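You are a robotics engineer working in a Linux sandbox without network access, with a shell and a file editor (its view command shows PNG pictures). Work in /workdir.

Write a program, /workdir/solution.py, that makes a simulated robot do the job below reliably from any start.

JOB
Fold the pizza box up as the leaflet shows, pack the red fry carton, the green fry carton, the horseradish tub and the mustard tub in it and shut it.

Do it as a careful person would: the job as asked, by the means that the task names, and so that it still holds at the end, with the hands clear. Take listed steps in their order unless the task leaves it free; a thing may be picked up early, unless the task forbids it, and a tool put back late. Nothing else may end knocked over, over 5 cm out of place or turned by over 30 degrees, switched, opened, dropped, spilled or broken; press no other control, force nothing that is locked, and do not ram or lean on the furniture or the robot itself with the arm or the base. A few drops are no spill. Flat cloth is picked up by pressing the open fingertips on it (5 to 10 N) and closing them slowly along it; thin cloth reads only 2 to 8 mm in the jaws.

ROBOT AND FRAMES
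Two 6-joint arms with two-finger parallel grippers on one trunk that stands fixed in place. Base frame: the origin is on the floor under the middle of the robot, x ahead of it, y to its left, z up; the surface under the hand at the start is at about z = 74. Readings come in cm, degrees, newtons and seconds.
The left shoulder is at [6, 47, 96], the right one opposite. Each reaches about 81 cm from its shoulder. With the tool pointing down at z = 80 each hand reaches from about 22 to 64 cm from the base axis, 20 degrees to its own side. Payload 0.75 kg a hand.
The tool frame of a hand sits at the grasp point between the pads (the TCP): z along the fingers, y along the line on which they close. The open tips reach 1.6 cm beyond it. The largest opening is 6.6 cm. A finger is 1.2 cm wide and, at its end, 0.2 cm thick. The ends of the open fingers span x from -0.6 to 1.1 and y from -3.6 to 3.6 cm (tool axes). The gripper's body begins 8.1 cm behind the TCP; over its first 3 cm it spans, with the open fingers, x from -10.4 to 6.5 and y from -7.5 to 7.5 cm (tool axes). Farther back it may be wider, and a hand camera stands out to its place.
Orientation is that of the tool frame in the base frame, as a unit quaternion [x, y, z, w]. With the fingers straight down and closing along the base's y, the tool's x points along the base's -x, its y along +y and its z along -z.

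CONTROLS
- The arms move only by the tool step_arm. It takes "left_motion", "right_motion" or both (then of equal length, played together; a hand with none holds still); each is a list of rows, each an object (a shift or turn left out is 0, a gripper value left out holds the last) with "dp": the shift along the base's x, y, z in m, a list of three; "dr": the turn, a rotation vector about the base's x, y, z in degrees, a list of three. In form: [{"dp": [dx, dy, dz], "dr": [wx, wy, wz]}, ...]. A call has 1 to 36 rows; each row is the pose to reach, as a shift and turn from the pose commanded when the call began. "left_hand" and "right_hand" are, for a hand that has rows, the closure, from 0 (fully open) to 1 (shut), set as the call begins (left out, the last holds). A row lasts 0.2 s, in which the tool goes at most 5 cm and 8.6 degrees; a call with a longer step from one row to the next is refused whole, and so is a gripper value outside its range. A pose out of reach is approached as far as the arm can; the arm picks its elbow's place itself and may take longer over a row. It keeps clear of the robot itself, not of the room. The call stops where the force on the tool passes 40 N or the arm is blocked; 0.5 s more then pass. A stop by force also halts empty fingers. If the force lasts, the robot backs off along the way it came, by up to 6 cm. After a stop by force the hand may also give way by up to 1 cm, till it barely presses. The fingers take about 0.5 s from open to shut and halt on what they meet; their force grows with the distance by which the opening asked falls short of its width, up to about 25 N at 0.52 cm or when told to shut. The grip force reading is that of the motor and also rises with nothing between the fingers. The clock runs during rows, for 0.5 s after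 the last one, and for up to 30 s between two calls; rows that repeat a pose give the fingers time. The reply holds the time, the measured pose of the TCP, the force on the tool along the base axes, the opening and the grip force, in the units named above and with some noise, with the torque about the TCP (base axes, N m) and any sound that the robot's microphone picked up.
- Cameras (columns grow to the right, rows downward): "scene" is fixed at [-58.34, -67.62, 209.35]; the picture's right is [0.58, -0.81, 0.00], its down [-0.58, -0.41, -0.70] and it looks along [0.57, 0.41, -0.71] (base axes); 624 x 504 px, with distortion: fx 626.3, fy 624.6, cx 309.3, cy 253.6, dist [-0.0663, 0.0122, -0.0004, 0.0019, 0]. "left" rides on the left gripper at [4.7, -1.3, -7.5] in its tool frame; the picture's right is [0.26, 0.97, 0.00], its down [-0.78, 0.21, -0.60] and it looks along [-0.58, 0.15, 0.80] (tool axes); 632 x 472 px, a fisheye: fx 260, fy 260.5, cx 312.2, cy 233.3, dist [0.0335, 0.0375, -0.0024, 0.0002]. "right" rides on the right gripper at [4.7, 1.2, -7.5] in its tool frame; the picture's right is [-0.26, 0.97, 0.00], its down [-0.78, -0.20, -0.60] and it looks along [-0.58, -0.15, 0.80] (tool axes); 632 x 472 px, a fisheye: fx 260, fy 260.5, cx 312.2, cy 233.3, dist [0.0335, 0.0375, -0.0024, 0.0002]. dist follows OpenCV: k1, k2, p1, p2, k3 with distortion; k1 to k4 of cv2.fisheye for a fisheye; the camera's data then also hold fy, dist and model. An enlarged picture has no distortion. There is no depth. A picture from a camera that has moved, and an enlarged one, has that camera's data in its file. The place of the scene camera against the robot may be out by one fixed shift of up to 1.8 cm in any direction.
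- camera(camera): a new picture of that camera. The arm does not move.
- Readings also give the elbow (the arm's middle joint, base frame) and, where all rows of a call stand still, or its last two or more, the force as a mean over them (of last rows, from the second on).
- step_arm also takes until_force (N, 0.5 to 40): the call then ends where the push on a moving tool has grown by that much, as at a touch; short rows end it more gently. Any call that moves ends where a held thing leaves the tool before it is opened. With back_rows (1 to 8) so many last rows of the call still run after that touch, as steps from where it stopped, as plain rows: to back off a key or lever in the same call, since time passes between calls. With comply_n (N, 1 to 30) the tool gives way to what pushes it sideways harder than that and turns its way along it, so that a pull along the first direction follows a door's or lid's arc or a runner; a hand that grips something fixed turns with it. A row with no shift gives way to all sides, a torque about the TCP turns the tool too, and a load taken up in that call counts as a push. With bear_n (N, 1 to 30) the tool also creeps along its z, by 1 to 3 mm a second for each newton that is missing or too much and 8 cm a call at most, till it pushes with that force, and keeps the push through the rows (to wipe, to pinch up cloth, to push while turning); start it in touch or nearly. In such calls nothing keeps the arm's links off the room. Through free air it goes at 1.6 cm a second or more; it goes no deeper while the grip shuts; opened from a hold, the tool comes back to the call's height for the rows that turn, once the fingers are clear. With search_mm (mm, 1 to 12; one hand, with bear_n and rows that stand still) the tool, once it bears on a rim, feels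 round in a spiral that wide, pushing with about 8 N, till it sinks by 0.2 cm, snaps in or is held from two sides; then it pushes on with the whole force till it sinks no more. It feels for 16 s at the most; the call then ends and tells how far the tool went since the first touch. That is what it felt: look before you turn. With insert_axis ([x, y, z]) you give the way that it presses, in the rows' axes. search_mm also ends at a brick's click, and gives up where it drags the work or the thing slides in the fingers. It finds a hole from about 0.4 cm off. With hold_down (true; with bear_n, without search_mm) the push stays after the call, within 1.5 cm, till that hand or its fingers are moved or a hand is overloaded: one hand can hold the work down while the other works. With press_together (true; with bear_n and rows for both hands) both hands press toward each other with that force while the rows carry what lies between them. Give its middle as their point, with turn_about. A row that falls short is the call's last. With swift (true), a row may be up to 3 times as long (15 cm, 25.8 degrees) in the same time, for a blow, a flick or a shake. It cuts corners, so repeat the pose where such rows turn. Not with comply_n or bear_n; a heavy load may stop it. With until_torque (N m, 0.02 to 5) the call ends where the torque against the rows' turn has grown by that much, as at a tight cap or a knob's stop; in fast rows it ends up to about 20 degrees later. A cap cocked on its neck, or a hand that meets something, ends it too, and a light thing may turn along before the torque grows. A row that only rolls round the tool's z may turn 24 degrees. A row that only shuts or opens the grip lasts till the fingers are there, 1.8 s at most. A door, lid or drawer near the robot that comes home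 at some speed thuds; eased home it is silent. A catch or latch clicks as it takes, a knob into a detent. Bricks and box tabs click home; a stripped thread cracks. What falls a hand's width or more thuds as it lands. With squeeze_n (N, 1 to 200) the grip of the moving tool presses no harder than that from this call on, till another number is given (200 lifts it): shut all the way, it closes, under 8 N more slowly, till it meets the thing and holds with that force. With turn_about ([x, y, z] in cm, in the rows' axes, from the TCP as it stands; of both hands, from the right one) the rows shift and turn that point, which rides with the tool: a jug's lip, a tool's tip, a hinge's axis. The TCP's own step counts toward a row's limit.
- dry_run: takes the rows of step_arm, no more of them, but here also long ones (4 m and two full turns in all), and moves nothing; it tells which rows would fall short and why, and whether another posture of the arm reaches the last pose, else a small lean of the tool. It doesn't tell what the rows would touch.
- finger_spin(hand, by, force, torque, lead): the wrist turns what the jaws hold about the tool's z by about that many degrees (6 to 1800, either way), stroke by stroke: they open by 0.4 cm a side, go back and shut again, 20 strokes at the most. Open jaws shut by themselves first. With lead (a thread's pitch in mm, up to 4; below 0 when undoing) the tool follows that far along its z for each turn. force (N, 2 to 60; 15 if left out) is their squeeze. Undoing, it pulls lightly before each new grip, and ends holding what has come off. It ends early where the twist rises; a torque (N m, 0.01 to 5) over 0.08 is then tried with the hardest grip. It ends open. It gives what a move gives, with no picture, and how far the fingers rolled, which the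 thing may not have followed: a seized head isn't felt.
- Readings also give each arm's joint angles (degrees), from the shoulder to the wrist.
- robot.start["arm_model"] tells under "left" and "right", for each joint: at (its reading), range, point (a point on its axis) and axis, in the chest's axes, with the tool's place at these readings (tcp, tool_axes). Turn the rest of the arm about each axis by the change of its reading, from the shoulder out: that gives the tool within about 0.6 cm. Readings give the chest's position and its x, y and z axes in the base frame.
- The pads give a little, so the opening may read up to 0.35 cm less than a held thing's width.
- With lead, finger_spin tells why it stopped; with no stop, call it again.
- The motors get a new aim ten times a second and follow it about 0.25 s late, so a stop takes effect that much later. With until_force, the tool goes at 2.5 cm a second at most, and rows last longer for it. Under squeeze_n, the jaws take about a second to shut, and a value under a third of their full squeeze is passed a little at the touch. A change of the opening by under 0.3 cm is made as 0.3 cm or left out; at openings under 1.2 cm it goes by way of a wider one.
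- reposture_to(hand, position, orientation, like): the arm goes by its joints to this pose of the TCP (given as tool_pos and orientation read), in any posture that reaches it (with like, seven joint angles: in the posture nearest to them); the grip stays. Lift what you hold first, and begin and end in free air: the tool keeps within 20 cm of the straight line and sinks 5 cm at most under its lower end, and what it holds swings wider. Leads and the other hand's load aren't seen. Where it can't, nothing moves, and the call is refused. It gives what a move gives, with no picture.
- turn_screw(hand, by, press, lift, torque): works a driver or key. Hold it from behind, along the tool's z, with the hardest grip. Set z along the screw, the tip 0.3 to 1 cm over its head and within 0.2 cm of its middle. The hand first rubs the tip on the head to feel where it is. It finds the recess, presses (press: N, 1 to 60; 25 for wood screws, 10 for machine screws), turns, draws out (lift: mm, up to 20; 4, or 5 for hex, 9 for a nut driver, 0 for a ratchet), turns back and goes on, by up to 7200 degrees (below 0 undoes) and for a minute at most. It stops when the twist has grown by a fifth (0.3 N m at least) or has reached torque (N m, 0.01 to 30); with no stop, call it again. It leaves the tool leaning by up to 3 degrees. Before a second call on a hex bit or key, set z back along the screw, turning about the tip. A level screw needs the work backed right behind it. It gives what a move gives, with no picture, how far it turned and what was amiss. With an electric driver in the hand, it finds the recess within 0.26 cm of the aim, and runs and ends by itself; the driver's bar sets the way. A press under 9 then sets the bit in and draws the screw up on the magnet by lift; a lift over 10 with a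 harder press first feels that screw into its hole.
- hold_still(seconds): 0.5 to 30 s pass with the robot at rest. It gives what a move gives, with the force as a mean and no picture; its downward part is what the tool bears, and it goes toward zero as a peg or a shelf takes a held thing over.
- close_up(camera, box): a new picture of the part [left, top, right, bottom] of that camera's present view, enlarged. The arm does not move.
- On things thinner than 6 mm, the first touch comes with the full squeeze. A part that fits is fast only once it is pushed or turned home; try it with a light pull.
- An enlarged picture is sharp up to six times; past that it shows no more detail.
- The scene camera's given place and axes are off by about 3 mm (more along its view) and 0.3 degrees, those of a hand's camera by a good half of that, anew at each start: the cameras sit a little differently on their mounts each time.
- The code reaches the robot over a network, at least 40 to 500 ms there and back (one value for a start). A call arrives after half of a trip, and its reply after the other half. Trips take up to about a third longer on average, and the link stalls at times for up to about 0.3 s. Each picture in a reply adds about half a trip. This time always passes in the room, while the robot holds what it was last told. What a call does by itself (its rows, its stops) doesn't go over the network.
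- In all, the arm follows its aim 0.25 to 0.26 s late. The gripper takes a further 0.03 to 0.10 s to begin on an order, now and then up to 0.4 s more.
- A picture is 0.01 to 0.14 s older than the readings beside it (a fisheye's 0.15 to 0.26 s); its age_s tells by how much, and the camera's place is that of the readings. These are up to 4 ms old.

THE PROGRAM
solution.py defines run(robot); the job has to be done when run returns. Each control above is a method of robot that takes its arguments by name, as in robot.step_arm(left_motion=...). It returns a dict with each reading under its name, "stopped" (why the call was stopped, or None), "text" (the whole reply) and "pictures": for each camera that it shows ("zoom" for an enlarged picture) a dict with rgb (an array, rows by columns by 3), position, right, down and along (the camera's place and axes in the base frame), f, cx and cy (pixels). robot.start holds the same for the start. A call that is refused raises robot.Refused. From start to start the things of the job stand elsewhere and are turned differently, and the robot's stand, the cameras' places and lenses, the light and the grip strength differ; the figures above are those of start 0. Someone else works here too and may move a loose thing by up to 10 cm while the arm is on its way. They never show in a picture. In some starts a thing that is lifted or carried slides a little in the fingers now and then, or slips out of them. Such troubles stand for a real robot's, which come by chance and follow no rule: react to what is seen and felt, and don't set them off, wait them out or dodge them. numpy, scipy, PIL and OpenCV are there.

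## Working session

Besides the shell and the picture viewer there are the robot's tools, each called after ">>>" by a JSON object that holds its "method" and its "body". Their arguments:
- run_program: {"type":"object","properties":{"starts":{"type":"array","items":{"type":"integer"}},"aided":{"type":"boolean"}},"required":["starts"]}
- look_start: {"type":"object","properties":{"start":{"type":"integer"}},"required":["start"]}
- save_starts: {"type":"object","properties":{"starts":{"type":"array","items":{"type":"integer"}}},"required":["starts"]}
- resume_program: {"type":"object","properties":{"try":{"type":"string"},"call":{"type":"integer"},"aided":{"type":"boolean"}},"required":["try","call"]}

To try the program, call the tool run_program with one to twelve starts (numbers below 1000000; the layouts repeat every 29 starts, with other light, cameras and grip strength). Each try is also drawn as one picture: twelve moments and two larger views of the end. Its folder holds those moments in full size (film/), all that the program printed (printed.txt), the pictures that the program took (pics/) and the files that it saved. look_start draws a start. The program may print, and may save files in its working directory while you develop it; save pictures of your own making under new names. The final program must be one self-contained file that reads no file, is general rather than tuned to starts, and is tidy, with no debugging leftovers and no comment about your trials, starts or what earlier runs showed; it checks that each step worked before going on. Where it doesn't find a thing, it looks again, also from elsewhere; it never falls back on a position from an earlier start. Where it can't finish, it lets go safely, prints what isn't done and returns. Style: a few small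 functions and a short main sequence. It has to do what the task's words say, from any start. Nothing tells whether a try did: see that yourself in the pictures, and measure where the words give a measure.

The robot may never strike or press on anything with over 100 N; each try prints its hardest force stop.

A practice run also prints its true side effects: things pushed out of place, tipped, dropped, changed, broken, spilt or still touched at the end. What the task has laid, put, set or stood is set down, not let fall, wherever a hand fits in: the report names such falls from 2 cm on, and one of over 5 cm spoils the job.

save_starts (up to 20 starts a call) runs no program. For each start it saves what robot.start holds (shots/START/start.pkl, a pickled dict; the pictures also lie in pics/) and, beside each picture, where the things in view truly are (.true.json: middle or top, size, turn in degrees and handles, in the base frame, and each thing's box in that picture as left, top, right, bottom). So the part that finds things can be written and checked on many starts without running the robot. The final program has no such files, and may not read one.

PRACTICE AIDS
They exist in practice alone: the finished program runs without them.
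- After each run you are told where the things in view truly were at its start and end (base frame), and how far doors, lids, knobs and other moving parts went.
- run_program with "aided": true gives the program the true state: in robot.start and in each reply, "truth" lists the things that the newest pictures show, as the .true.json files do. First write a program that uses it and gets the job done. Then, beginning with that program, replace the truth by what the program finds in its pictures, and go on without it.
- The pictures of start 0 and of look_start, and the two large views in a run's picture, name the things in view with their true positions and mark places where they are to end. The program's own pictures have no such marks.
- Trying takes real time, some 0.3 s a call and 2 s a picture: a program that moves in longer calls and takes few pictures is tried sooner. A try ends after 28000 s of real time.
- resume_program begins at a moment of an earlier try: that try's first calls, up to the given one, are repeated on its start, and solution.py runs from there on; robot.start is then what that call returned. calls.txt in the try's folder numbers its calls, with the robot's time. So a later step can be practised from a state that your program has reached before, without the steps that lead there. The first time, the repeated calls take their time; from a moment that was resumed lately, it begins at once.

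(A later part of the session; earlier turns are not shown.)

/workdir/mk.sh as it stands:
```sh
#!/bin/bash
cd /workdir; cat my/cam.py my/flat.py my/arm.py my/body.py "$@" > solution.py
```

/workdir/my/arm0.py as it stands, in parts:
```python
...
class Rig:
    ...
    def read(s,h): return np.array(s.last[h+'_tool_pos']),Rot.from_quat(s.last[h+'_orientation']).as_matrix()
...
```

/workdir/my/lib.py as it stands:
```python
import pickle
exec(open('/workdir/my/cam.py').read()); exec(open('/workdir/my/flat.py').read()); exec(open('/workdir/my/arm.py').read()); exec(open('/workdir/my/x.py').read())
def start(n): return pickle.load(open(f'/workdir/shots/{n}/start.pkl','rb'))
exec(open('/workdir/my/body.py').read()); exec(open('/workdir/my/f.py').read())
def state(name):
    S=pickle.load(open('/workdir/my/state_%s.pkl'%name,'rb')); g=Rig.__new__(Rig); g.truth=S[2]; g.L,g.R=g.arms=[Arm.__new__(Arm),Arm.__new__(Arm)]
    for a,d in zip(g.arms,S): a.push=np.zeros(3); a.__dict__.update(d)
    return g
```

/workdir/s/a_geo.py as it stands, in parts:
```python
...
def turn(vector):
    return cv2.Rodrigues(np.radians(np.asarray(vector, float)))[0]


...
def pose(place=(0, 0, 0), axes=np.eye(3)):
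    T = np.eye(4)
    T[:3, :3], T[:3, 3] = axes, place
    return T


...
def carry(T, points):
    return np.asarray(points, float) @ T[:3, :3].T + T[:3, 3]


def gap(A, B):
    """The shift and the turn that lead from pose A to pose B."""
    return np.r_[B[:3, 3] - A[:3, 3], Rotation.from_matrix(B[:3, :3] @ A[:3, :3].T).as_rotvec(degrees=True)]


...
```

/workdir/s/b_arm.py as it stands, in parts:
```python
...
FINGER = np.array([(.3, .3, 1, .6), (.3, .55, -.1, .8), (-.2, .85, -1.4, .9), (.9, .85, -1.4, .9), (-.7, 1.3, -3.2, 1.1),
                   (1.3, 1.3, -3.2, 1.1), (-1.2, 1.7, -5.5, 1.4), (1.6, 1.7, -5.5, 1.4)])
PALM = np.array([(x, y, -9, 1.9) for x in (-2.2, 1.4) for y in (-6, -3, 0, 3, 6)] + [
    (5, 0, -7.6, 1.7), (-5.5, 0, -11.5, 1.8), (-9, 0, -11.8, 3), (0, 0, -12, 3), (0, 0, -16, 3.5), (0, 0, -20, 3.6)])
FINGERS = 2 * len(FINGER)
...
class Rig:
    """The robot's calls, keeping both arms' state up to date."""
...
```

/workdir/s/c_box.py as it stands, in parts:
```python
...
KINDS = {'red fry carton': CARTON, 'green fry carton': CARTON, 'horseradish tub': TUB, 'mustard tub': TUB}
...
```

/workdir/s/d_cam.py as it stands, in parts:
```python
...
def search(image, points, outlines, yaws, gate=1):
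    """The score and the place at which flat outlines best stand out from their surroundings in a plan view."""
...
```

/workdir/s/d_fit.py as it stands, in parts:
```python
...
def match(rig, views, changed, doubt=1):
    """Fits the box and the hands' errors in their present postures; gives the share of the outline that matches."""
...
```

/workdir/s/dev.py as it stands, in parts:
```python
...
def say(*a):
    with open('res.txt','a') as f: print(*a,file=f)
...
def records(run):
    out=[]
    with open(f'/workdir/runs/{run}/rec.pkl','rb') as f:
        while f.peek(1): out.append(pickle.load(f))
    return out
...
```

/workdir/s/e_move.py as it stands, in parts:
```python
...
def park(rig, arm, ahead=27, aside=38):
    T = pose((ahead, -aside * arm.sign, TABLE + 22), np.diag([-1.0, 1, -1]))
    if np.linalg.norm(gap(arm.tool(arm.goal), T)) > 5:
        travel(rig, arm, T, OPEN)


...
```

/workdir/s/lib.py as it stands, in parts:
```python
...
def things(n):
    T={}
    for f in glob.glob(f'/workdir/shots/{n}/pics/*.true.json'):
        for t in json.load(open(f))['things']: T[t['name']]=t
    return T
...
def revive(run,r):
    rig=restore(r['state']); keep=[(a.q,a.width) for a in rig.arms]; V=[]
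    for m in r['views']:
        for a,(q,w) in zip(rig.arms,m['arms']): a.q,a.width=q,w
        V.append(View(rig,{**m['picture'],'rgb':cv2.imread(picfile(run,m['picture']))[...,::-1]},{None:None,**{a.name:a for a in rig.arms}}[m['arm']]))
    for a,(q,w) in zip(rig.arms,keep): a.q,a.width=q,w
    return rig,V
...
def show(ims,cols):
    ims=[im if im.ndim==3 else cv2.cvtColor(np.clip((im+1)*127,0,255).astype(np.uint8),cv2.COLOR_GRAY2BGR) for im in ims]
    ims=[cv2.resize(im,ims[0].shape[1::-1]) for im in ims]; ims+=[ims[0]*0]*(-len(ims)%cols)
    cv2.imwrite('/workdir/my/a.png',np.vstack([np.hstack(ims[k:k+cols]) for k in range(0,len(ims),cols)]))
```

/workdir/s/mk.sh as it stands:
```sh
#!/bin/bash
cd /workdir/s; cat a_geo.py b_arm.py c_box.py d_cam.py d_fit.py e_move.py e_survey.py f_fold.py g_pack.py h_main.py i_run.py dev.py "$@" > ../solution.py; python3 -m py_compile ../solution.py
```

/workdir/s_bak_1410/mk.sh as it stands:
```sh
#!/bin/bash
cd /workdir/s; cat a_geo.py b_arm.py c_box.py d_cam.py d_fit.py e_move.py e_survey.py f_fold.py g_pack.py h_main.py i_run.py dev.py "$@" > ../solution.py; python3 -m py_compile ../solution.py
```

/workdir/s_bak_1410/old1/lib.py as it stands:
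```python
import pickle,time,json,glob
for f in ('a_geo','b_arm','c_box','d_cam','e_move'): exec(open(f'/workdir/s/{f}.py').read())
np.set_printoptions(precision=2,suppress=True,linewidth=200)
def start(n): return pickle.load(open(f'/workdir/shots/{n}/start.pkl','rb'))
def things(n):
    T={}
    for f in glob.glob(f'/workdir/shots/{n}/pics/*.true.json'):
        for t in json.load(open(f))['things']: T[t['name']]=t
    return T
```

```bash
cd /workdir/runs; sed -n '/^29[3-9] /p;/^30[0-6] /p' 082_start63/log.txt | cut -c1-260; sed -n '/^29[3-9] /p;/^30[0-6] /p' 082_start63/calls.txt; grep -h "^ear (" 08[02]_start*/res.txt | sort | uniq -c; cd ../s; python3 - <<'E'
exec(open('/workdir/s/lib.py').read())
run='082_start63'
R=[r for r in records(run) if r['kind']=='track' and 290<r['state']['n']<310]
ims=[]
for r in R:
    rig,V=revive(run,r); print(r['state']['n'],r['expect'],[a.error.round(1) for a in rig.arms])
    ims+=[cv2.resize(v.picture['rgb'][...,::-1],(500,375)) for v in V]
show(ims,2)
E
```

```text
293 520.5 l [40.15 11.91 75.94] e[ 0.3  0.2  0.1  0.6 -0.4 -0.5] F[-7.  5. 17.] w6.57 | r [34.7  -2.31 81.96] e[ 0.2 -0.1 -0.1 -0.1  0.1 -0.2] F[ 2.  3. -5.] w0.0 | 
294 524.6 l [40.07 11.89 75.94] e[ 0.2  0.1  0.1  0.7 -0.3 -0.7] F[-7.  4. 18.] w6.57 | r [53.13 -2.27 81.27] e[ 0.5 -0.6 -0.1 -0.  -0.1 -0.3] F[-1. -0.  3.] w0.0 | 
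297 526.0 l [40.07 11.89 75.94] e[ 0.2  0.1  0.1  0.7 -0.3 -0.7] F[-7.  4. 18.] w6.57 | r [53.14 -2.26 81.18] e[ 0.5 -0.5 -0.2  0.  -0.1 -0.3] F[-1. -0.  2.] w0.0 | 
298 528.4 l [40.13 11.85 75.98] e[ 0.3  0.1  0.1  0.7 -0.4 -0.7] F[-5.  3. 17.] w6.57 | r [52.11 -1.31 80.79] e[-0.5  0.4 -0.6 -0.4  0.4  0.4] F[10.  8. -4.] w0.0 | 
299 529.4 l [40.13 11.85 75.98] e[ 0.3  0.1  0.1  0.7 -0.4 -0.7] F[-6.  4. 18.] w6.57 | r [52.76 -2.05 81.15] e[ 0.1 -0.4 -0.2 -0.1  0.3  0.1] F[13.  9. -5.] w0.0 | 
300 537.2 l [40.11 11.89 75.89] e[ 0.2  0.1  0.   0.8 -0.4 -0.7] F[-5.  4. 17.] w6.57 | r [47.3   4.21 80.24] e[ 0.6  0.4  1.4  1.1 -1.4 -0.5] F[-9. -7.  2.] w0.0 | 
301 538.0 l [40.11 11.89 75.89] e[ 0.2  0.1  0.   0.8 -0.4 -0.7] F[-5.  4. 18.] w6.57 | r [47.3   4.21 80.24] e[ 0.6  0.4  1.4  1.1 -1.4 -0.5] F[-8. -6.  2.] w0.0 | 
302 540.5 l [40.11 11.89 75.89] e[ 0.2  0.1  0.   0.8 -0.4 -0.7] F[-5.  2. 17.] w6.57 | r [45.95 -1.89 82.03] e[ 0.   0.2  0.1  0.   0.  -0.4] F[ 3.  3. -5.] w0.0 | 
305 541.8 l [40.11 11.89 75.89] e[ 0.2  0.1  0.   0.8 -0.4 -0.7] F[-5.  4. 19.] w6.57 | r [45.92 -1.91 82.01] e[-0.   0.1  0.1 -0.1  0.1 -0.3] F[ 2.  3. -4.] w0.0 | 
293 520.5 s hold_still
294 524.6 s step_arm
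295 524.7 s close_up
296 524.9 s camera
297 526.0 s hold_still
298 528.4 s step_arm
299 529.4 s step_arm
300 537.2 s step_arm
301 538.0 s step_arm
302 540.5 s step_arm
303 540.5 s close_up
304 540.7 s camera
305 541.8 s hold_still
306 545.0 s close_up
      3 ear (240, 30, -1)
     21 ear (270, 20, 1)
     18 ear (270, 40, 1)
      1 ear (90, 20, 1)
      1 ear (90, 50, 1)
292 {('back ear', 1): 96} [array([ 0.3,  0.5, -0. , -1.5,  1. ,  0.1,  0.4,  0.1,  0.4,  0.1, -0.2, -0.3,  0.3,  0.2,  0.1]), array([ 0.3,  0.9, -0.6, -3.2,  1.2,  0.2, -0.2,  0.3,  0.1,  0. ,  0.1,  0.1,  0.1, -0.2, -0.1])]
296 {} [array([ 0.3,  0.5, -0. , -1.5,  1. ,  0.1,  0.4,  0.1,  0.4,  0.1, -0.2, -0.3,  0.3,  0.2,  0.1]), array([ 0.4,  0.8, -0.6, -3.1,  1.3,  0.2, -0.2,  0.4,  0.2,  0. ,  0.1,  0.1,  0.1, -0.2, -0.1])]
304 {('back ear', -1): 96} [array([ 0.3,  0.5, -0. , -1.5,  1. ,  0.1,  0.4,  0.1,  0.4,  0.1, -0.2, -0.3,  0.3,  0.2,  0.1]), array([ 0.5,  0.9, -0.6, -2.9,  0.9,  0.3, -0.2,  0.5,  0.1,  0. ,  0.1,  0.1,  0.1, -0.2, -0.1])]
309 {} [array([ 0.3,  0.5, -0. , -1.5,  1. ,  0.1,  0.4,  0.1,  0.4,  0.1, -0.2, -0.3,  0.3,  0.2,  0.1]), array([ 0.6,  0.9, -0.6, -3.1,  1. ,  0.5, -0.2,  0.5,  0.1,  0. ,  0.1,  0.1,  0.1, -0.2, -0.1])]
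```

View /workdir/my/a.png

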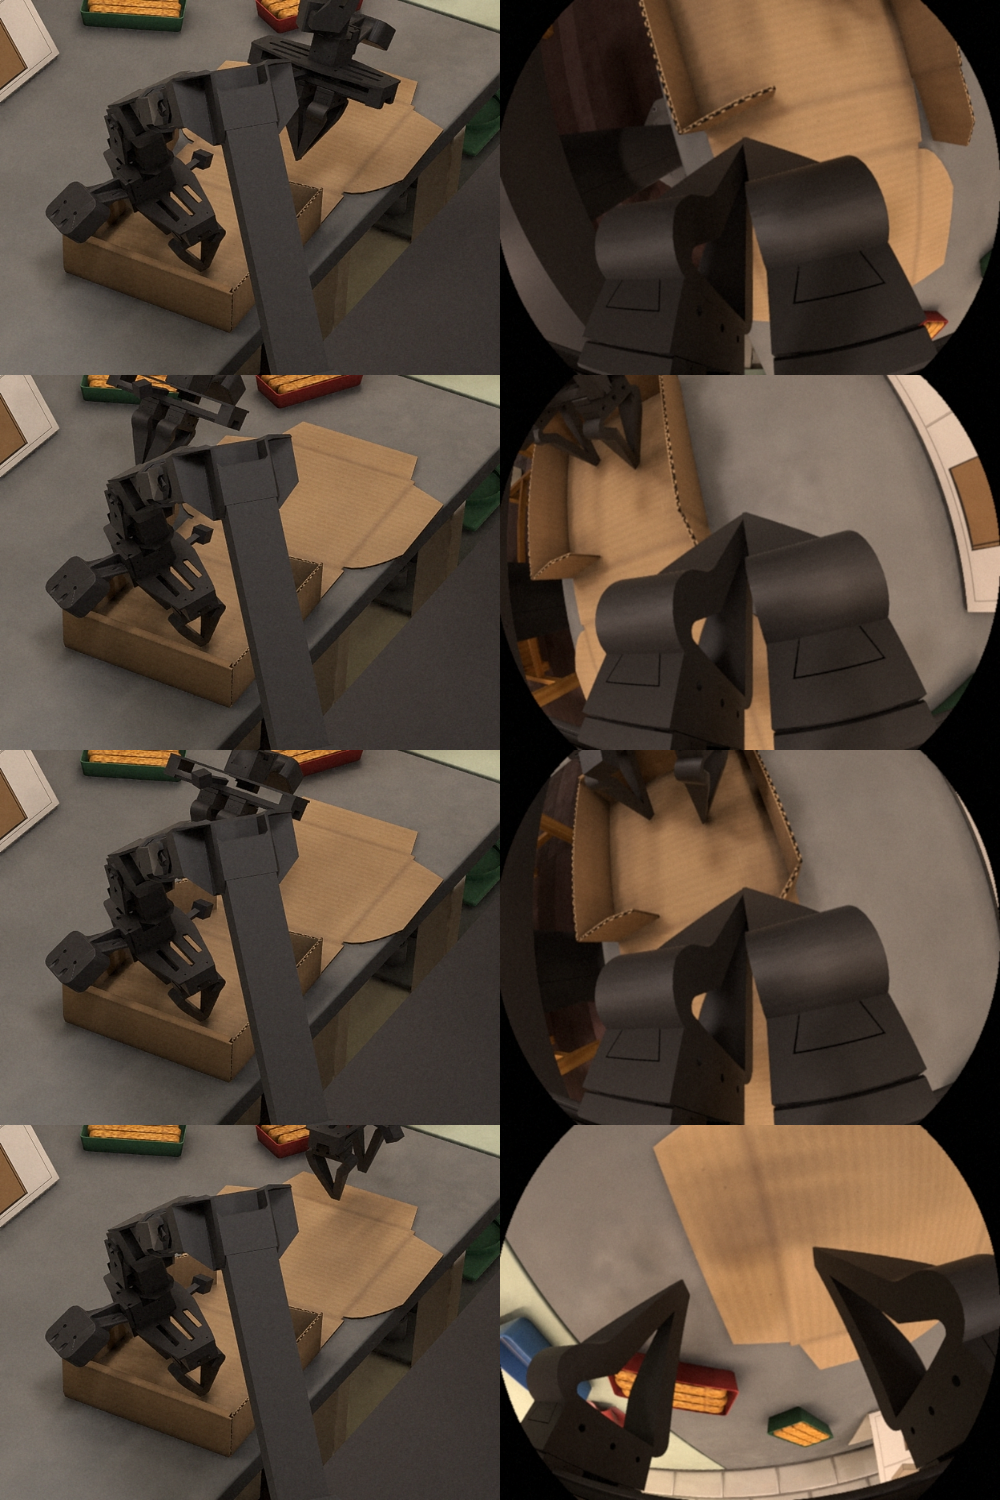

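```bash
cd /workdir/runs; for r in 08[02]_start*; do n=$(grep -E "ear top \|" $r/res.txt | tail -1 | sed -e 's/^\[\([0-9]*\) .*/\1/'); [ -n "$n" ] && echo $r $(grep "^ear (" $r/res.txt | tail -1) $(grep -E "ear top \|" $r/res.txt | tail -1 | sed -e 's/.*BE/BE/') "$(grep "^$((n-2)) " $r/log.txt | awk -F'|' '{print $2}' | sed -e 's/.* e\[/e[/' -e 's/w0.*//')" "$(grep "^$n " $r/log.txt | awk -F'|' '{print $2}')"; done | sed -e 's/  */ /g'
```

```text
080_start32 ear (270, 40, 1) BE-=158 e[ 0.1 -0. 0. 0.1 0.1 0. ] F[ 5. 3. -2.] r [46.99 4.52 79.6 ] e[ 0.2 0.3 0.7 0.3 -1. -0.3] F[-8. -7. 2.] w0.0 
080_start35 ear (270, 40, 1) BE-=156 e[ 0.1 -0.2 -0.4 0.1 0.1 -0.2] F[15. 11. -4.] r [47.03 4.36 80.08] e[ 0.4 0.2 1.2 0.5 -0.8 -0.5] F[-10. -8. 3.] w0.0 
080_start38 ear (270, 40, 1) BE-=163 e[ 0. -0.2 -0. -0.3 0.3 0.2] F[-7. -4. 2.] r [47.01 3.69 79.33] e[ 0.5 0.3 0.5 0.7 -0.8 -0.7] F[-9. -7. 2.] w0.0 
080_start40 ear (270, 40, 1) BE-=160 e[-0.1 0. 0.1 -0.1 0.1 0. ] F[-8. -6. -0.] r [47.03 4.87 79.86] e[ 0.6 0.3 1. 0.9 -0.8 -0.6] F[-10. -10. 2.] w0.0 
080_start42 ear (240, 30, -1) BE-=164 e[-0.1 0.1 -0.3 -0.1 -0. 0.2] F[ 8. 8. -1.] r [49.36 4.33 79.62] e[ 0.6 -0.3 0.4 0.2 -0.8 -0.3] F[ -8. -11. 2.] w0.0 
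080_start44 ear (270, 40, 1) BE-=161 e[ 0.1 -0.2 -0.5 0.1 -0.3 -0.1] F[13. 9. -5.] r [47.07 3.3 79.73] e[ 0.4 0.1 0.9 0.6 -0.8 -0.7] F[-9. -8. 2.] w0.0 
080_start49 ear (270, 40, 1) BE-=164 e[ 0.3 -0.1 0.2 0. -0.2 0. ] F[-5. -3. 1.] r [46.11 3.99 79.08] e[ 0.5 -0.1 0.2 0.2 -0.6 -0.8] F[-9. -8. 3.] w0.0 
080_start52 ear (270, 40, 1) BE-=157 e[ 0.4 -0.3 -0.2 0.1 0.1 -0.3] F[11. 8. -2.] r [46.37 4.29 79.39] e[-0. 0.1 0.5 0.2 -0.5 -0.2] F[-9. -8. 3.] w0.0 
080_start54 ear (270, 40, 1) BE-=163 e[ 0.1 -0.1 -0.1 -0.3 0.2 0.2] F[-12. -8. 2.] r [47.29 4.01 78.99] e[ 0.5 -0. 0.1 0.4 -0.2 -0.9] F[-9. -8. 3.] w0.0 
080_start55 ear (270, 40, 1) BE-=158 e[ 0.5 -0.4 -0.2 0.1 -0.1 -0.5] F[ 4. 4. -1.] r [46.92 5.17 79.68] e[ 0.2 0.3 0.8 0.6 -0.8 -0.1] F[-9. -8. 2.] w0.0 
080_start56 ear (270, 40, 1) BE-=157 e[ 0.1 -0.3 -0. -0.2 0.2 -0.1] F[ 2. 2. -5.] r [46.62 4.31 79.98] e[ 0.4 0.4 1.1 1. -1.3 -0.4] F[-9. -9. 3.] w0.0 
082_start58 ear (270, 40, 1) BE-=159 e[ 0.3 -0.2 -0.2 -0.1 -0.1 -0.4] F[ 9. 6. -1.] r [46.28 3.97 79.3 ] e[ 0.2 0.1 0.4 0.4 -0.4 -0. ] F[-9. -8. 2.] w0.0 
082_start59 ear (270, 40, 1) BE-=159 e[ 0.3 -0.2 -0.1 -0.1 -0.4 -0.3] F[ 9. 6. -2.] r [46.4 4.18 79.19] e[ 0.3 0.1 0.3 0.5 -0.4 -0.5] F[-9. -8. 3.] w0.0 
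082_start60 ear (270, 40, 1) BE-=154 e[ 0.5 -0.5 -0.4 -0.1 0. -0.8] F[14. 9. -4.] r [46.56 4.36 80.07] e[ 0. 0.4 1.2 1.1 -1.2 0.1] F[-10. -9. 2.] w0.0 
082_start62 ear (270, 40, 1) BE-=165 e[ 0.1 -0.1 -0.2 -0.3 -0. -0.1] F[ 8. 6. -2.] r [46.89 3.01 79.25] e[ 0.6 -0.1 0.4 0.4 -0.9 -0.9] F[-9. -8. 3.] w0.0 
082_start63 ear (270, 40, 1) BE-=54 e[ 0.1 -0.4 -0.2 -0.1 0.3 0.1] F[13. 9. -5.] r [47.3 4.21 80.24] e[ 0.6 0.4 1.4 1.1 -1.4 -0.5] F[-8. -6. 2.] w0.0 
082_start65 ear (270, 40, 1) BE-=158 e[ 0.2 -0.3 -0.2 -0.2 -0.1 0.1] F[4. 2. 3.] r [46.93 4.09 79.47] e[ 0.4 0. 0.6 0.5 -0.5 -0.6] F[-10. -9. 3.] w0.0 
082_start66 ear (90, 50, 1) BE+=162 e[ 0. -0.1 0.1 -0.7 -0.4 1. ] F[-3. -4. 17.] w6.59 r [ 39.55 -12.66 76. ] e[ 0. -0.1 0.1 -0.7 -0.4 1. ] F[-2. -2. 20.] w6.59 
082_start68 ear (270, 40, 1) BE-=160 e[-0.3 -0. -0.5 -0.2 0.5 0.2] F[10. 7. -5.] r [47.06 3.99 80.04] e[ 0.4 0.2 1.2 0.9 -1.2 0. ] F[-10. -8. 3.] w0.0 
082_start75 ear (240, 30, -1) BE-=165 e[-0.2 -0. -0.3 -0.1 0.7 0.1] F[-0. 1. -3.] r [47.59 4.87 80.08] e[ 0.6 -0. 0.8 0.6 -1.1 -0.3] F[-12. -11. 2.] w0.0 
082_start77 ear (240, 30, -1) BE-=160 e[-0.2 0.1 -0.3 -0.4 -0.1 0.2] F[10. 8. -1.] r [48.62 4.53 79.89] e[ 0.5 -0.2 0.6 0.3 -0.5 -0.3] F[-10. -10. 3.] w0.0 
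082_start82 ear (270, 40, 1) BE-=162 e[ 0.2 0. -0. 0. -0.5 -0.2] F[-3. -2. 2.] r [46.19 3.62 78.81] e[ 0.5 -0.3 -0.1 0.1 0.2 -0.5] F[-8. -8. 3.] w0.0 
```

```bash
cd /workdir/s; cat > x4.py <<'E'
def main(robot):
    rig=Rig(robot); arm=rig.arms[1]
    park(rig,arm); park(rig,rig.arms[0])
    first=True
    for y in (-5,-15,-28):
      for z in (76,81,90):
        out=[]
        for yaw in (0,45,90,135,180,270):
            xs=np.arange(30,12,-.5)
            P=[pose((x,y,z),turn(Z*yaw)@np.diag([-1.,1,-1])) for x in xs]
            rows=[{'dp':(d[:3]/100).tolist(),'dr':d[3:].tolist()} for d in (gap(arm.sent,T) for T in P)]
            t=robot.r.dry_run(right_motion=rows)['text']
            if first or yaw==90 and z==76: say(t[:700]); first=False
            import re
            m=re.search(r'rows? (\d+)',t)
            out.append((yaw,xs[int(m.group(1))-1] if m else None,'body' in t))
        say(y,z,out)
E
./mk.sh x4.py
```

```text
(no output)
```

>>> {"method": "run_program", "body": {"starts": [60], "aided": true}}

```text
start 60: the program ran to its end; ended at 17 s after 56 calls; force stops 0; side effects: none; picture: runs/083_start60/film.png
truly, at the start (base frame, cm): pizza box middle [43.4, 19.7, 74.1], turned 178.0 degrees; red fry carton middle [29.6, -24.0, 75.2], turned 162.0 degrees; pizza box inside top [43.4, 19.5, 74.3], turned 178.0 degrees; green fry carton middle [55.1, -21.2, 75.2], turned 137.0 degrees; horseradish tub middle [57.0, 51.5, 75.3], turned -121.0 degrees; mustard tub middle [25.1, 50.8, 75.3], turned 114.0 degrees; pizza box right lid wing middle [31.6, -4.4, 74.1], turned to 0.0 degrees (shut 90.0, open 0.0); pizza box lid middle [42.4, -4.5, 74.1], turned to 0.0 degrees (shut 90.0, open 0.0); pizza box inner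 wall middle [44.1, 37.9, 74.1], turned to -0.0 degrees (shut 90.0, open 0.0); pizza box right back ear middle [31.1, 7.9, 74.1], turned to 0.0 degrees (shut 90.0, open 0.0); pizza box wall top middle [44.0, 35.0, 74.1], turned to -0.0 degrees (shut 90.0, open 0.0); pizza box back wall middle [42.9, 7.3, 74.1], turned to -0.0 degrees (shut 90.0, open 0.0); pizza box front wall middle [43.9, 32.0, 74.1], turned to -0.0 degrees (shut 90.0, open 0.0); pizza box right front ear middle [32.1, 32.4, 74.1], turned to -0.0 degrees (shut 90.0, open 0.0); pizza box lid flap middle [41.9, -15.8, 74.1], turned to 0.0 degrees (shut 90.0, open 0.0); pizza box left lid wing middle [53.1, -5.3, 74.1], turned to 0.0 degrees (shut 90.0, open 0.0)
truly, at the end (base frame, cm): pizza box middle [43.4, 19.7, 74.1], turned 178.0 degrees; red fry carton middle [29.6, -24.0, 75.2], turned 162.0 degrees; pizza box inside top [43.4, 19.5, 74.3], turned 178.0 degrees; green fry carton middle [55.1, -21.2, 75.2], turned 137.0 degrees; horseradish tub middle [57.0, 51.5, 75.3], turned -121.0 degrees; mustard tub middle [25.1, 50.8, 75.3], turned 114.0 degrees; pizza box right front ear middle [32.1, 32.4, 74.1], turned to -0.0 degrees (shut 90.0, open 0.0); blue peg tin middle [37.0, -41.0, 75.5], turned -90.0 degrees; clothes peg middle [36.0, -50.5, 74.5], turned -90.0 degrees; pizza box inner wall middle [44.1, 37.9, 74.1], turned to -0.0 degrees (shut 90.0, open 0.0); pizza box wall top middle [44.0, 35.0, 74.1], turned to -0.0 degrees (shut 90.0, open 0.0); pizza box front wall middle [43.9, 32.0, 74.1], turned to -0.0 degrees (shut 90.0, open 0.0); pizza box right side middle [31.6, 20.1, 74.1], turned to 0.0 degrees (shut 90.0, open 0.0); pizza box lid flap middle [41.9, -15.8, 74.1], turned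 to 0.0 degrees (shut 90.0, open 0.0); breaded fry middle [32.3, 66.7, 75.3], turned -93.0 degrees; pizza box left front ear middle [55.7, 31.4, 74.1], turned to -0.0 degrees (shut 90.0, open 0.0)
truly, parts that move: pizza box right lid wing turns from 90 (shut) to 0 (open) degrees: 0 at the start, 0 to 0 on the way, 0 at the end; pizza box lid turns from 90 (shut) to 0 (open) degrees: 0 at the start, 0 to 0 on the way, 0 at the end; pizza box inner wall turns from 90 (shut) to 0 (open) degrees: -0 at the start, -0 to -0 on the way, -0 at the end; pizza box right back ear turns from 90 (shut) to 0 (open) degrees: 0 at the start, 0 to 0 on the way, 0 at the end; pizza box wall top turns from 90 (shut) to 0 (open) degrees: -0 at the start, -0 to -0 on the way, -0 at the end; pizza box back wall turns from 90 (shut) to 0 (open) degrees: -0 at the start, -0 to -0 on the way, -0 at the end; pizza box front wall turns from 90 (shut) to 0 (open) degrees: -0 at the start, -0 to -0 on the way, -0 at the end; pizza box right front ear turns from 90 (shut) to 0 (open) degrees: -0 at the start, -0 to -0 on the way, -0 at the end
```

```bash
cd /workdir/runs; cat 083_start60/res.txt | sed -e 's/np.float64//g'
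```

```text
right hand would fall short: row 15, 16, 17, 18, 19, 20, 21, 22, 23, 24, 25, 26, 27, 28, 29, 30, 31, 32, 33, 34, 35, 36 (row 15: the arm would meet the robot's body; short by 0.5 cm and 0.0 degrees; no clear posture reaches the last pose from here)
right hand would fall short: row 12, 13, 14, 15, 16, 17, 18, 19, 20, 21, 22, 23, 24, 25, 26, 27, 28, 29, 30, 31, 32, 33, 34, 35, 36 (row 12: the arm would meet the robot's body; short by 0.6 cm and 0.0 degrees; no clear posture reaches the last pose from here)
-5 76 [(0, (23.0), True), (45, (23.5), True), (90, (24.5), True), (135, (23.5), True), (180, (20.0), True), (270, (24.5), True)]
-5 81 [(0, (19.0), True), (45, (22.0), True), (90, (22.5), True), (135, (22.0), True), (180, (19.0), True), (270, (22.5), True)]
-5 90 [(0, None, False), (45, None, False), (90, None, False), (135, None, False), (180, None, False), (270, None, False)]
right hand would fall short: row 12, 13, 14, 15, 16, 17, 18, 19, 20, 21, 22, 23, 24, 25, 26, 27, 28, 29, 30, 31, 32, 33, 34, 35, 36 (row 12: the arm would meet the robot's body; short by 0.6 cm and 0.0 degrees; no clear posture reaches the last pose from here)
-15 76 [(0, (23.0), True), (45, (23.5), True), (90, (24.5), True), (135, (23.5), True), (180, (20.0), True), (270, (24.5), True)]
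-15 81 [(0, (19.0), True), (45, (22.0), True), (90, (22.5), True), (135, (22.0), True), (180, (19.0), True), (270, (22.5), True)]
-15 90 [(0, None, False), (45, None, False), (90, None, False), (135, None, False), (180, None, False), (270, None, False)]
right hand would fall short: row 12, 13, 14, 15, 16, 17, 18, 19, 20, 21, 22, 23, 24, 25, 26, 27, 28, 29, 30, 31, 32, 33, 34, 35, 36 (row 12: the arm would meet the robot's body; short by 0.6 cm and 0.0 degrees; no clear posture reaches the last pose from here)
-28 76 [(0, (23.0), True), (45, (23.5), True), (90, (24.5), True), (135, (23.5), True), (180, (20.0), True), (270, (24.5), True)]
-28 81 [(0, (19.0), True), (45, (22.0), True), (90, (22.5), True), (135, (22.0), True), (180, (19.0), True), (270, (22.5), True)]
-28 90 [(0, None, False), (45, None, False), (90, None, False), (135, None, False), (180, None, False), (270, None, False)]
```

```bash
cd /workdir/s; cp -r /workdir/s /workdir/s_bak_1630; python3 - <<'E'
exec(open('/workdir/s/lib.py').read())
lim={76:{0:23,45:23.5,90:24.5,135:23.5,180:20,270:24.5},81:{0:19,45:22,90:22.5,135:22,180:19,270:22.5}}
finger = FINGER + [0, 3.3, 0, 0]; parts = np.r_[finger, finger * [1, -1, 1, 1], PALM]
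for fx,top in ((17,86),(17,87),(17.5,86),(16.5,87),(17,88)):
    out=[]
    for z in lim:
        for yaw,x in lim[z].items():
            P=carry(pose((x+.25,-15,z),turn(Z*yaw)@np.diag([-1.,1,-1])),parts[:,:3])
            d=np.hypot(np.maximum(P[:,0]-fx,0),np.maximum(P[:,2]-top,0))-parts[:,3]; out.append((d[:FINGERS].min(),d[FINGERS:].min()))
    print(fx,top); print(np.array(out).T.round(1))
for n in range(29):
    T=things(n); print(n,T['pizza box']['centre'][:2],T['pizza box']['yaw'],[T[k]['centre'][:2] for k in KINDS])
E
cd ../runs; grep -h "^STOP" 07[5-9]_*/res.txt 08*/res.txt | sed -e 's/row [0-9]*//; s/at [0-9]* N.*//' | sort | uniq -c; grep -h "^slipped" 08*/res.txt | awk '{print $NF}' | awk '{a=$1<0?-$1:$1; if(a>0.5)print}' | tr '\n' ' '
```

```text
17 86
[[ 3.2  0.7  1.4  1.   0.7  1.4 -0.6 -0.6 -0.5 -0.4 -0.2 -0.5]
 [-0.4 -0.4 -0.1 -1.2 -1.2 -0.1  0.9  1.4  2.1  2.1  2.1  2.1]]
17 87
[[ 3.2  0.7  1.4  1.   0.7  1.4 -0.8 -0.8 -0.6 -0.5 -0.3 -0.6]
 [-0.4 -0.4 -0.1 -2.1 -2.2 -0.1 -0.1  0.6  1.1  1.1  1.1  1.1]]
17.5 86
[[ 2.7  0.2  0.8  0.5  0.2  0.8 -0.9 -0.9 -0.8 -0.8 -0.7 -0.8]
 [-1.  -0.9 -0.6 -1.4 -1.4 -0.6  0.9  1.2  2.1  2.1  2.1  2.1]]
16.5 87
[[ 3.7  1.2  1.8  1.5  1.2  1.8 -0.3 -0.3 -0.1 -0.   0.2 -0.1]
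 [ 0.1  0.1  0.4 -1.8 -2.2  0.4 -0.1  1.   1.1  1.1  1.1  1.1]]
17 88
[[ 3.2  0.7  1.4  1.   0.7  1.4 -0.8 -0.8 -0.6 -0.5 -0.3 -0.6]
 [-0.4 -0.4 -0.1 -2.6 -3.  -0.1 -1.1  0.1  0.1  0.1  0.1  0.1]]
0 [44.7, 14.6] 149.0 [[31.7, -28.6], [43.9, -28.6], [46.6, 41.4], [33.9, 41.5]]
1 [48.9, 13.9] 177.0 [[39.0, -29.2], [58.0, -34.5], [42.1, 42.7], [65.9, 35.0]]
2 [43.4, 19.7] 178.0 [[29.6, -24.0], [55.1, -21.2], [57.0, 51.5], [25.1, 50.8]]
3 [37.3, 16.7] 163.0 [[32.6, -28.2], [70.9, -26.2], [69.6, 35.2], [57.7, 44.4]]
4 [44.5, 11.0] -175.0 [[38.6, -38.6], [68.2, -24.2], [58.0, 36.6], [39.2, 39.4]]
5 [41.1, 10.1] -168.0 [[51.9, -34.3], [68.0, -22.2], [34.0, 35.9], [47.6, 41.4]]
6 [48.3, 23.5] 151.0 [[34.1, -24.7], [73.5, -21.7], [29.2, 41.6], [39.8, 50.5]]
7 [41.7, 9.4] 177.0 [[42.0, -34.7], [73.6, -26.4], [42.8, 44.9], [56.5, 46.0]]
8 [46.5, 8.8] -13.0 [[40.0, -24.6], [67.2, -23.6], [33.1, 39.0], [45.7, 54.1]]
9 [42.6, 8.4] -165.0 [[46.0, -33.6], [66.2, -31.8], [34.1, 37.7], [56.4, 41.0]]
10 [39.8, 7.1] 174.0 [[46.9, -33.6], [64.3, -25.5], [37.9, 39.4], [61.9, 28.0]]
11 [44.0, 13.5] 177.0 [[42.1, -33.1], [70.3, -29.5], [40.6, 45.8], [52.9, 41.2]]
12 [32.7, 16.4] -169.0 [[29.1, -25.1], [52.4, -21.5], [44.3, 47.4], [32.2, 43.5]]
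13 [46.8, 12.1] 171.0 [[43.5, -29.1], [69.4, -28.6], [46.9, 40.8], [64.1, 49.0]]
14 [39.5, 9.2] 158.0 [[39.3, -31.8], [54.0, -30.0], [31.6, 38.3], [38.8, 46.3]]
15 [45.3, 11.2] -170.0 [[51.6, -33.0], [69.9, -30.8], [59.7, 31.9], [72.6, 38.5]]
16 [47.6, 21.5] -170.0 [[38.8, -31.7], [63.5, -25.6], [43.5, 48.3], [60.5, 47.0]]
17 [47.1, 7.2] 179.0 [[38.3, -42.6], [52.7, -42.8], [56.7, 33.4], [71.0, 19.5]]
18 [49.1, 20.7] 165.0 [[44.9, -29.5], [59.1, -28.3], [47.8, 50.2], [35.4, 41.0]]
19 [48.8, 16.5] 164.0 [[48.6, -32.0], [64.4, -31.5], [40.2, 39.2], [65.9, 42.2]]
20 [44.0, 14.4] 145.0 [[40.8, -30.6], [73.3, -28.2], [61.4, 45.5], [42.6, 40.3]]
21 [47.3, 10.6] -172.0 [[45.9, -32.2], [74.9, -34.6], [33.5, 36.8], [62.8, 39.1]]
22 [50.5, -3.0] 6.0 [[39.4, -33.1], [59.8, -27.6], [29.2, 39.3], [65.6, 38.3]]
23 [46.6, 18.5] -173.0 [[34.1, -27.1], [47.9, -28.5], [33.5, 40.8], [42.3, 50.4]]
24 [39.2, 9.2] 168.0 [[39.9, -34.8], [66.6, -32.6], [51.6, 45.3], [32.6, 43.8]]
25 [49.3, 20.1] 177.0 [[36.4, -27.7], [59.5, -25.7], [37.5, 51.4], [55.2, 47.5]]
26 [50.2, 28.3] 168.0 [[40.7, -23.5], [60.0, -25.6], [32.7, 37.6], [34.3, 54.8]]
27 [41.7, 13.2] 170.0 [[44.4, -33.1], [64.0, -29.4], [48.7, 40.4], [58.0, 46.3]]
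28 [47.3, 15.4] -177.0 [[34.5, -25.9], [63.9, -30.1], [45.5, 42.0], [73.0, 40.5]]
     43 STOP stopped in  (left hand): the force on the tool passed its limit 
      8 STOP stopped in  (left hand): the held thing left the tool; the commanded pose is now the measured one
     23 STOP stopped in  (right hand): the force on the tool passed its limit 
      3 STOP stopped in  (right hand): the held thing left the tool; the commanded pose is now the measured one
-2.848376656984718 1.4941626820601888 8.866809882709505 2.3648904145391696 -2.709352202438309 -0.6118146454150867 
```

```bash
cd /workdir/runs; python3 - <<'E'
import glob,re,numpy as np
Z=[]
for d in sorted(glob.glob('08[02]_*')):
    L={int(l.split()[0]):l for l in open(d+'/log.txt')}; R=open(d+'/res.txt').read().split('\n')
    for k,l in enumerate(R):
        m=re.match(r'\[(\d+) .*\] over',l)
        if m:
            n=int(m.group(1)); last=None
            parts=lambda l:[re.search(r'e\[(.*?)\].*F\[(.*?)\] w([\d.]+)',p) for p in l.split('|')[:2]]
            a=[i for i,p in enumerate(parts(L[n])) if 4<float(p.group(3))<5.6]
            if not a: print(d,n,L[n]); continue
            a=a[0]
            for j in range(n,n+25):
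                if j in L:
                    p=parts(L[j])[a]
                    if float(p.group(3))>5.6: break
                    last=(float(p.group(1).split()[2]),float(p.group(2).split()[2]),float(p.group(3)))
            Z.append(last)
            if last[0]>0.5: print(d,n,last)
Z=np.array(Z); print(len(Z),np.percentile(Z,[0,5,50,95,100],axis=0))
E
```

```text
080_start32 34 (0.6, 10.0, 5.23)
080_start32 454 (0.7, 9.0, 5.23)
080_start38 478 (0.6, 2.0, 5.03)
080_start40 405 (0.8, 2.0, 5.18)
080_start40 449 (0.6, 3.0, 5.1)
080_start42 484 (0.6, 2.0, 4.63)
080_start52 469 (0.7, 5.0, 5.21)
080_start55 36 (0.9, 6.0, 4.9)
082_start58 505 (0.8, 3.0, 5.12)
082_start60 57 (0.6, 11.0, 5.28)
082_start62 440 (0.7, 3.0, 5.17)
082_start65 447 (0.6, 3.0, 4.99)
082_start65 504 (0.6, 2.0, 4.99)
082_start66 63 (1.0, 7.0, 4.94)
082_start66 600 (0.7, 2.0, 4.69)
082_start70 48 (0.8, 7.0, 5.03)
082_start75 405 (0.6, 2.0, 5.0)
082_start77 401 (0.6, 2.0, 4.99)
113 [[-0.3   -4.     4.54 ]
 [-0.14   1.     4.586]
 [ 0.2    3.     4.99 ]
 [ 0.7    8.     5.158]
 [ 1.    11.     5.28 ]]
```

```bash
cd /workdir/runs; for f in 08*/res.txt; do awk -v f=$f '/^slipped/{a=$NF<0?-$NF:$NF; if(a>0.5){print f, $0; getline; print; getline; print}}' $f; done | cut -c1-170; grep -B2 "held thing left" 07[5-9]_*/res.txt 08*/res.txt | grep -v STOP | cut -c1-110 | grep -v "^--" | tail -22
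```

```text
080_start55/res.txt slipped horseradish tub 0.37 [-2.85  0.9   0.  ] -2.848376656984718
find horseradish tub 0.89 [33.3 45.7  0. ]
   true [33.3, 45.7, 75.3]  in box [ 20.15 -13.51   0.  ] off [-0.  0.  0.] 
082_start58/res.txt slipped green fry carton 0.47 [-1.5  0.   0. ] 1.4941626820601888
find green fry carton 0.54 [34.24  4.29  6.  ]
   true [35.8, 4.7, 75.5]  in box [-0.49 -0.96  0.3 ] off [-1.56 -0.41  1.  ] 
082_start63/res.txt slipped horseradish tub 0.39 [8.85 3.6  0.  ] 8.866809882709505
find horseradish tub 0.88 [34.2 40.   0. ]
   true [34.3, 39.9, 75.3]  in box [  0.46 -30.56   0.  ] off [-0.1  0.1  0. ] 
082_start70/res.txt slipped green fry carton 0.51 [2.4  0.15 0.  ] 2.3648904145391696
find green fry carton 0.89 [ 55.5 -23.8  14. ]
   true [55.2, -24.1, 75.2]  in box [-14.36  44.05   0.  ] off [0.3 0.3 0. ] 
082_start77/res.txt slipped horseradish tub 0.44 [-2.7   2.55  0.  ] -2.709352202438309
find horseradish tub 0.87 [39.2 41.5  0. ]
   true [39.2, 41.3, 75.3]  in box [ 16.06 -21.19   0.  ] off [-0.   0.2  0. ] 
082_start77/res.txt slipped mustard tub 0.66 [-0.15  0.6   0.  ] -0.6118146454150867
find mustard tub 0.84 [36.21  6.78  0.  ]
   true [36.1, 6.7, 75.6]  in box [ 3.73 -4.72  0.3 ] off [0.11 0.08 0.  ] 
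075_start13/res.txt-[226 416s] pushed 23 2.3 [ 0. -4. 23.] | 41.2 10.5 74.1 -175.0  inner=72
075_start13/res.txt-[227 418s] pushed 30 2.38 [ 3. -6. 20.] | 41.2 10.6 74.1 -175.0  top=88 inner=76
076_start1/res.txt-  seen off 88 [ 0.46 -0.18 -0.18] 0.93
076_start1/res.txt-[90 172s] taken 5.76 | 39.4 10.0 74.1 179.0 
076_start6/res.txt-lid pry (0, -1, 0)
076_start6/res.txt-[280 533s] taken 5.67 | 39.6 10.8 74.1 -177.0 
078_start11/res.txt-[236 445s] pushed 23 2.4 [ 4. -7. 20.] | 39.4 10.5 74.1 -175.0 
078_start11/res.txt-[237 447s] pushed 30 2.4 [  6. -10.  21.] | 39.3 10.6 74.1 -175.0  top=88 inner=76
078_start18/res.txt-lid pry (0, -1, 0)
078_start18/res.txt-[315 613s] taken 5.94 | 39.4 9.8 74.1 -177.0 
078_start21/res.txt-[284 530s] pushed 23 2.49 [ 2. -7. 24.] | 38.9 10.4 74.1 -177.0  inner=67
078_start21/res.txt-[285 532s] pushed 30 2.55 [ 4. -8. 22.] | 38.9 10.4 74.1 -177.0  top=92 inner=69
080_start32/res.txt-lid pry (0, -1, 0)
080_start32/res.txt-[306 593s] taken 5.57 | 39.8 10.8 74.1 -177.0 
080_start35/res.txt-[226 426s] DONE raise_front front | 39.1 11.0 74.1 -176.0  front=47 top=39 inner=16
080_start35/res.txt--- 226 roll_front inner
080_start35/res.txt-[268 493s] pushed 16 1.95 [ 1. -2. 19.] | 39.3 10.9 74.1 -176.0  S-=88
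080_start35/res.txt-[269 495s] pushed 23 1.95 [ 5. -4. 20.] | 39.3 10.9 74.1 -176.0 
080_start49/res.txt-[260 512s] pushed 16 2.34 [-3. -4. 18.] | 38.5 10.6 74.1 -179.0 
080_start49/res.txt-[261 514s] pushed 23 2.38 [ 1. -7. 16.] | 38.5 10.6 74.1 -179.0  top=88 inner=76
082_start60/res.txt--- 248 roll_front inner
082_start60/res.txt-  seen off 252 [ 0.84 -0.95 -0.22] 0.78
```

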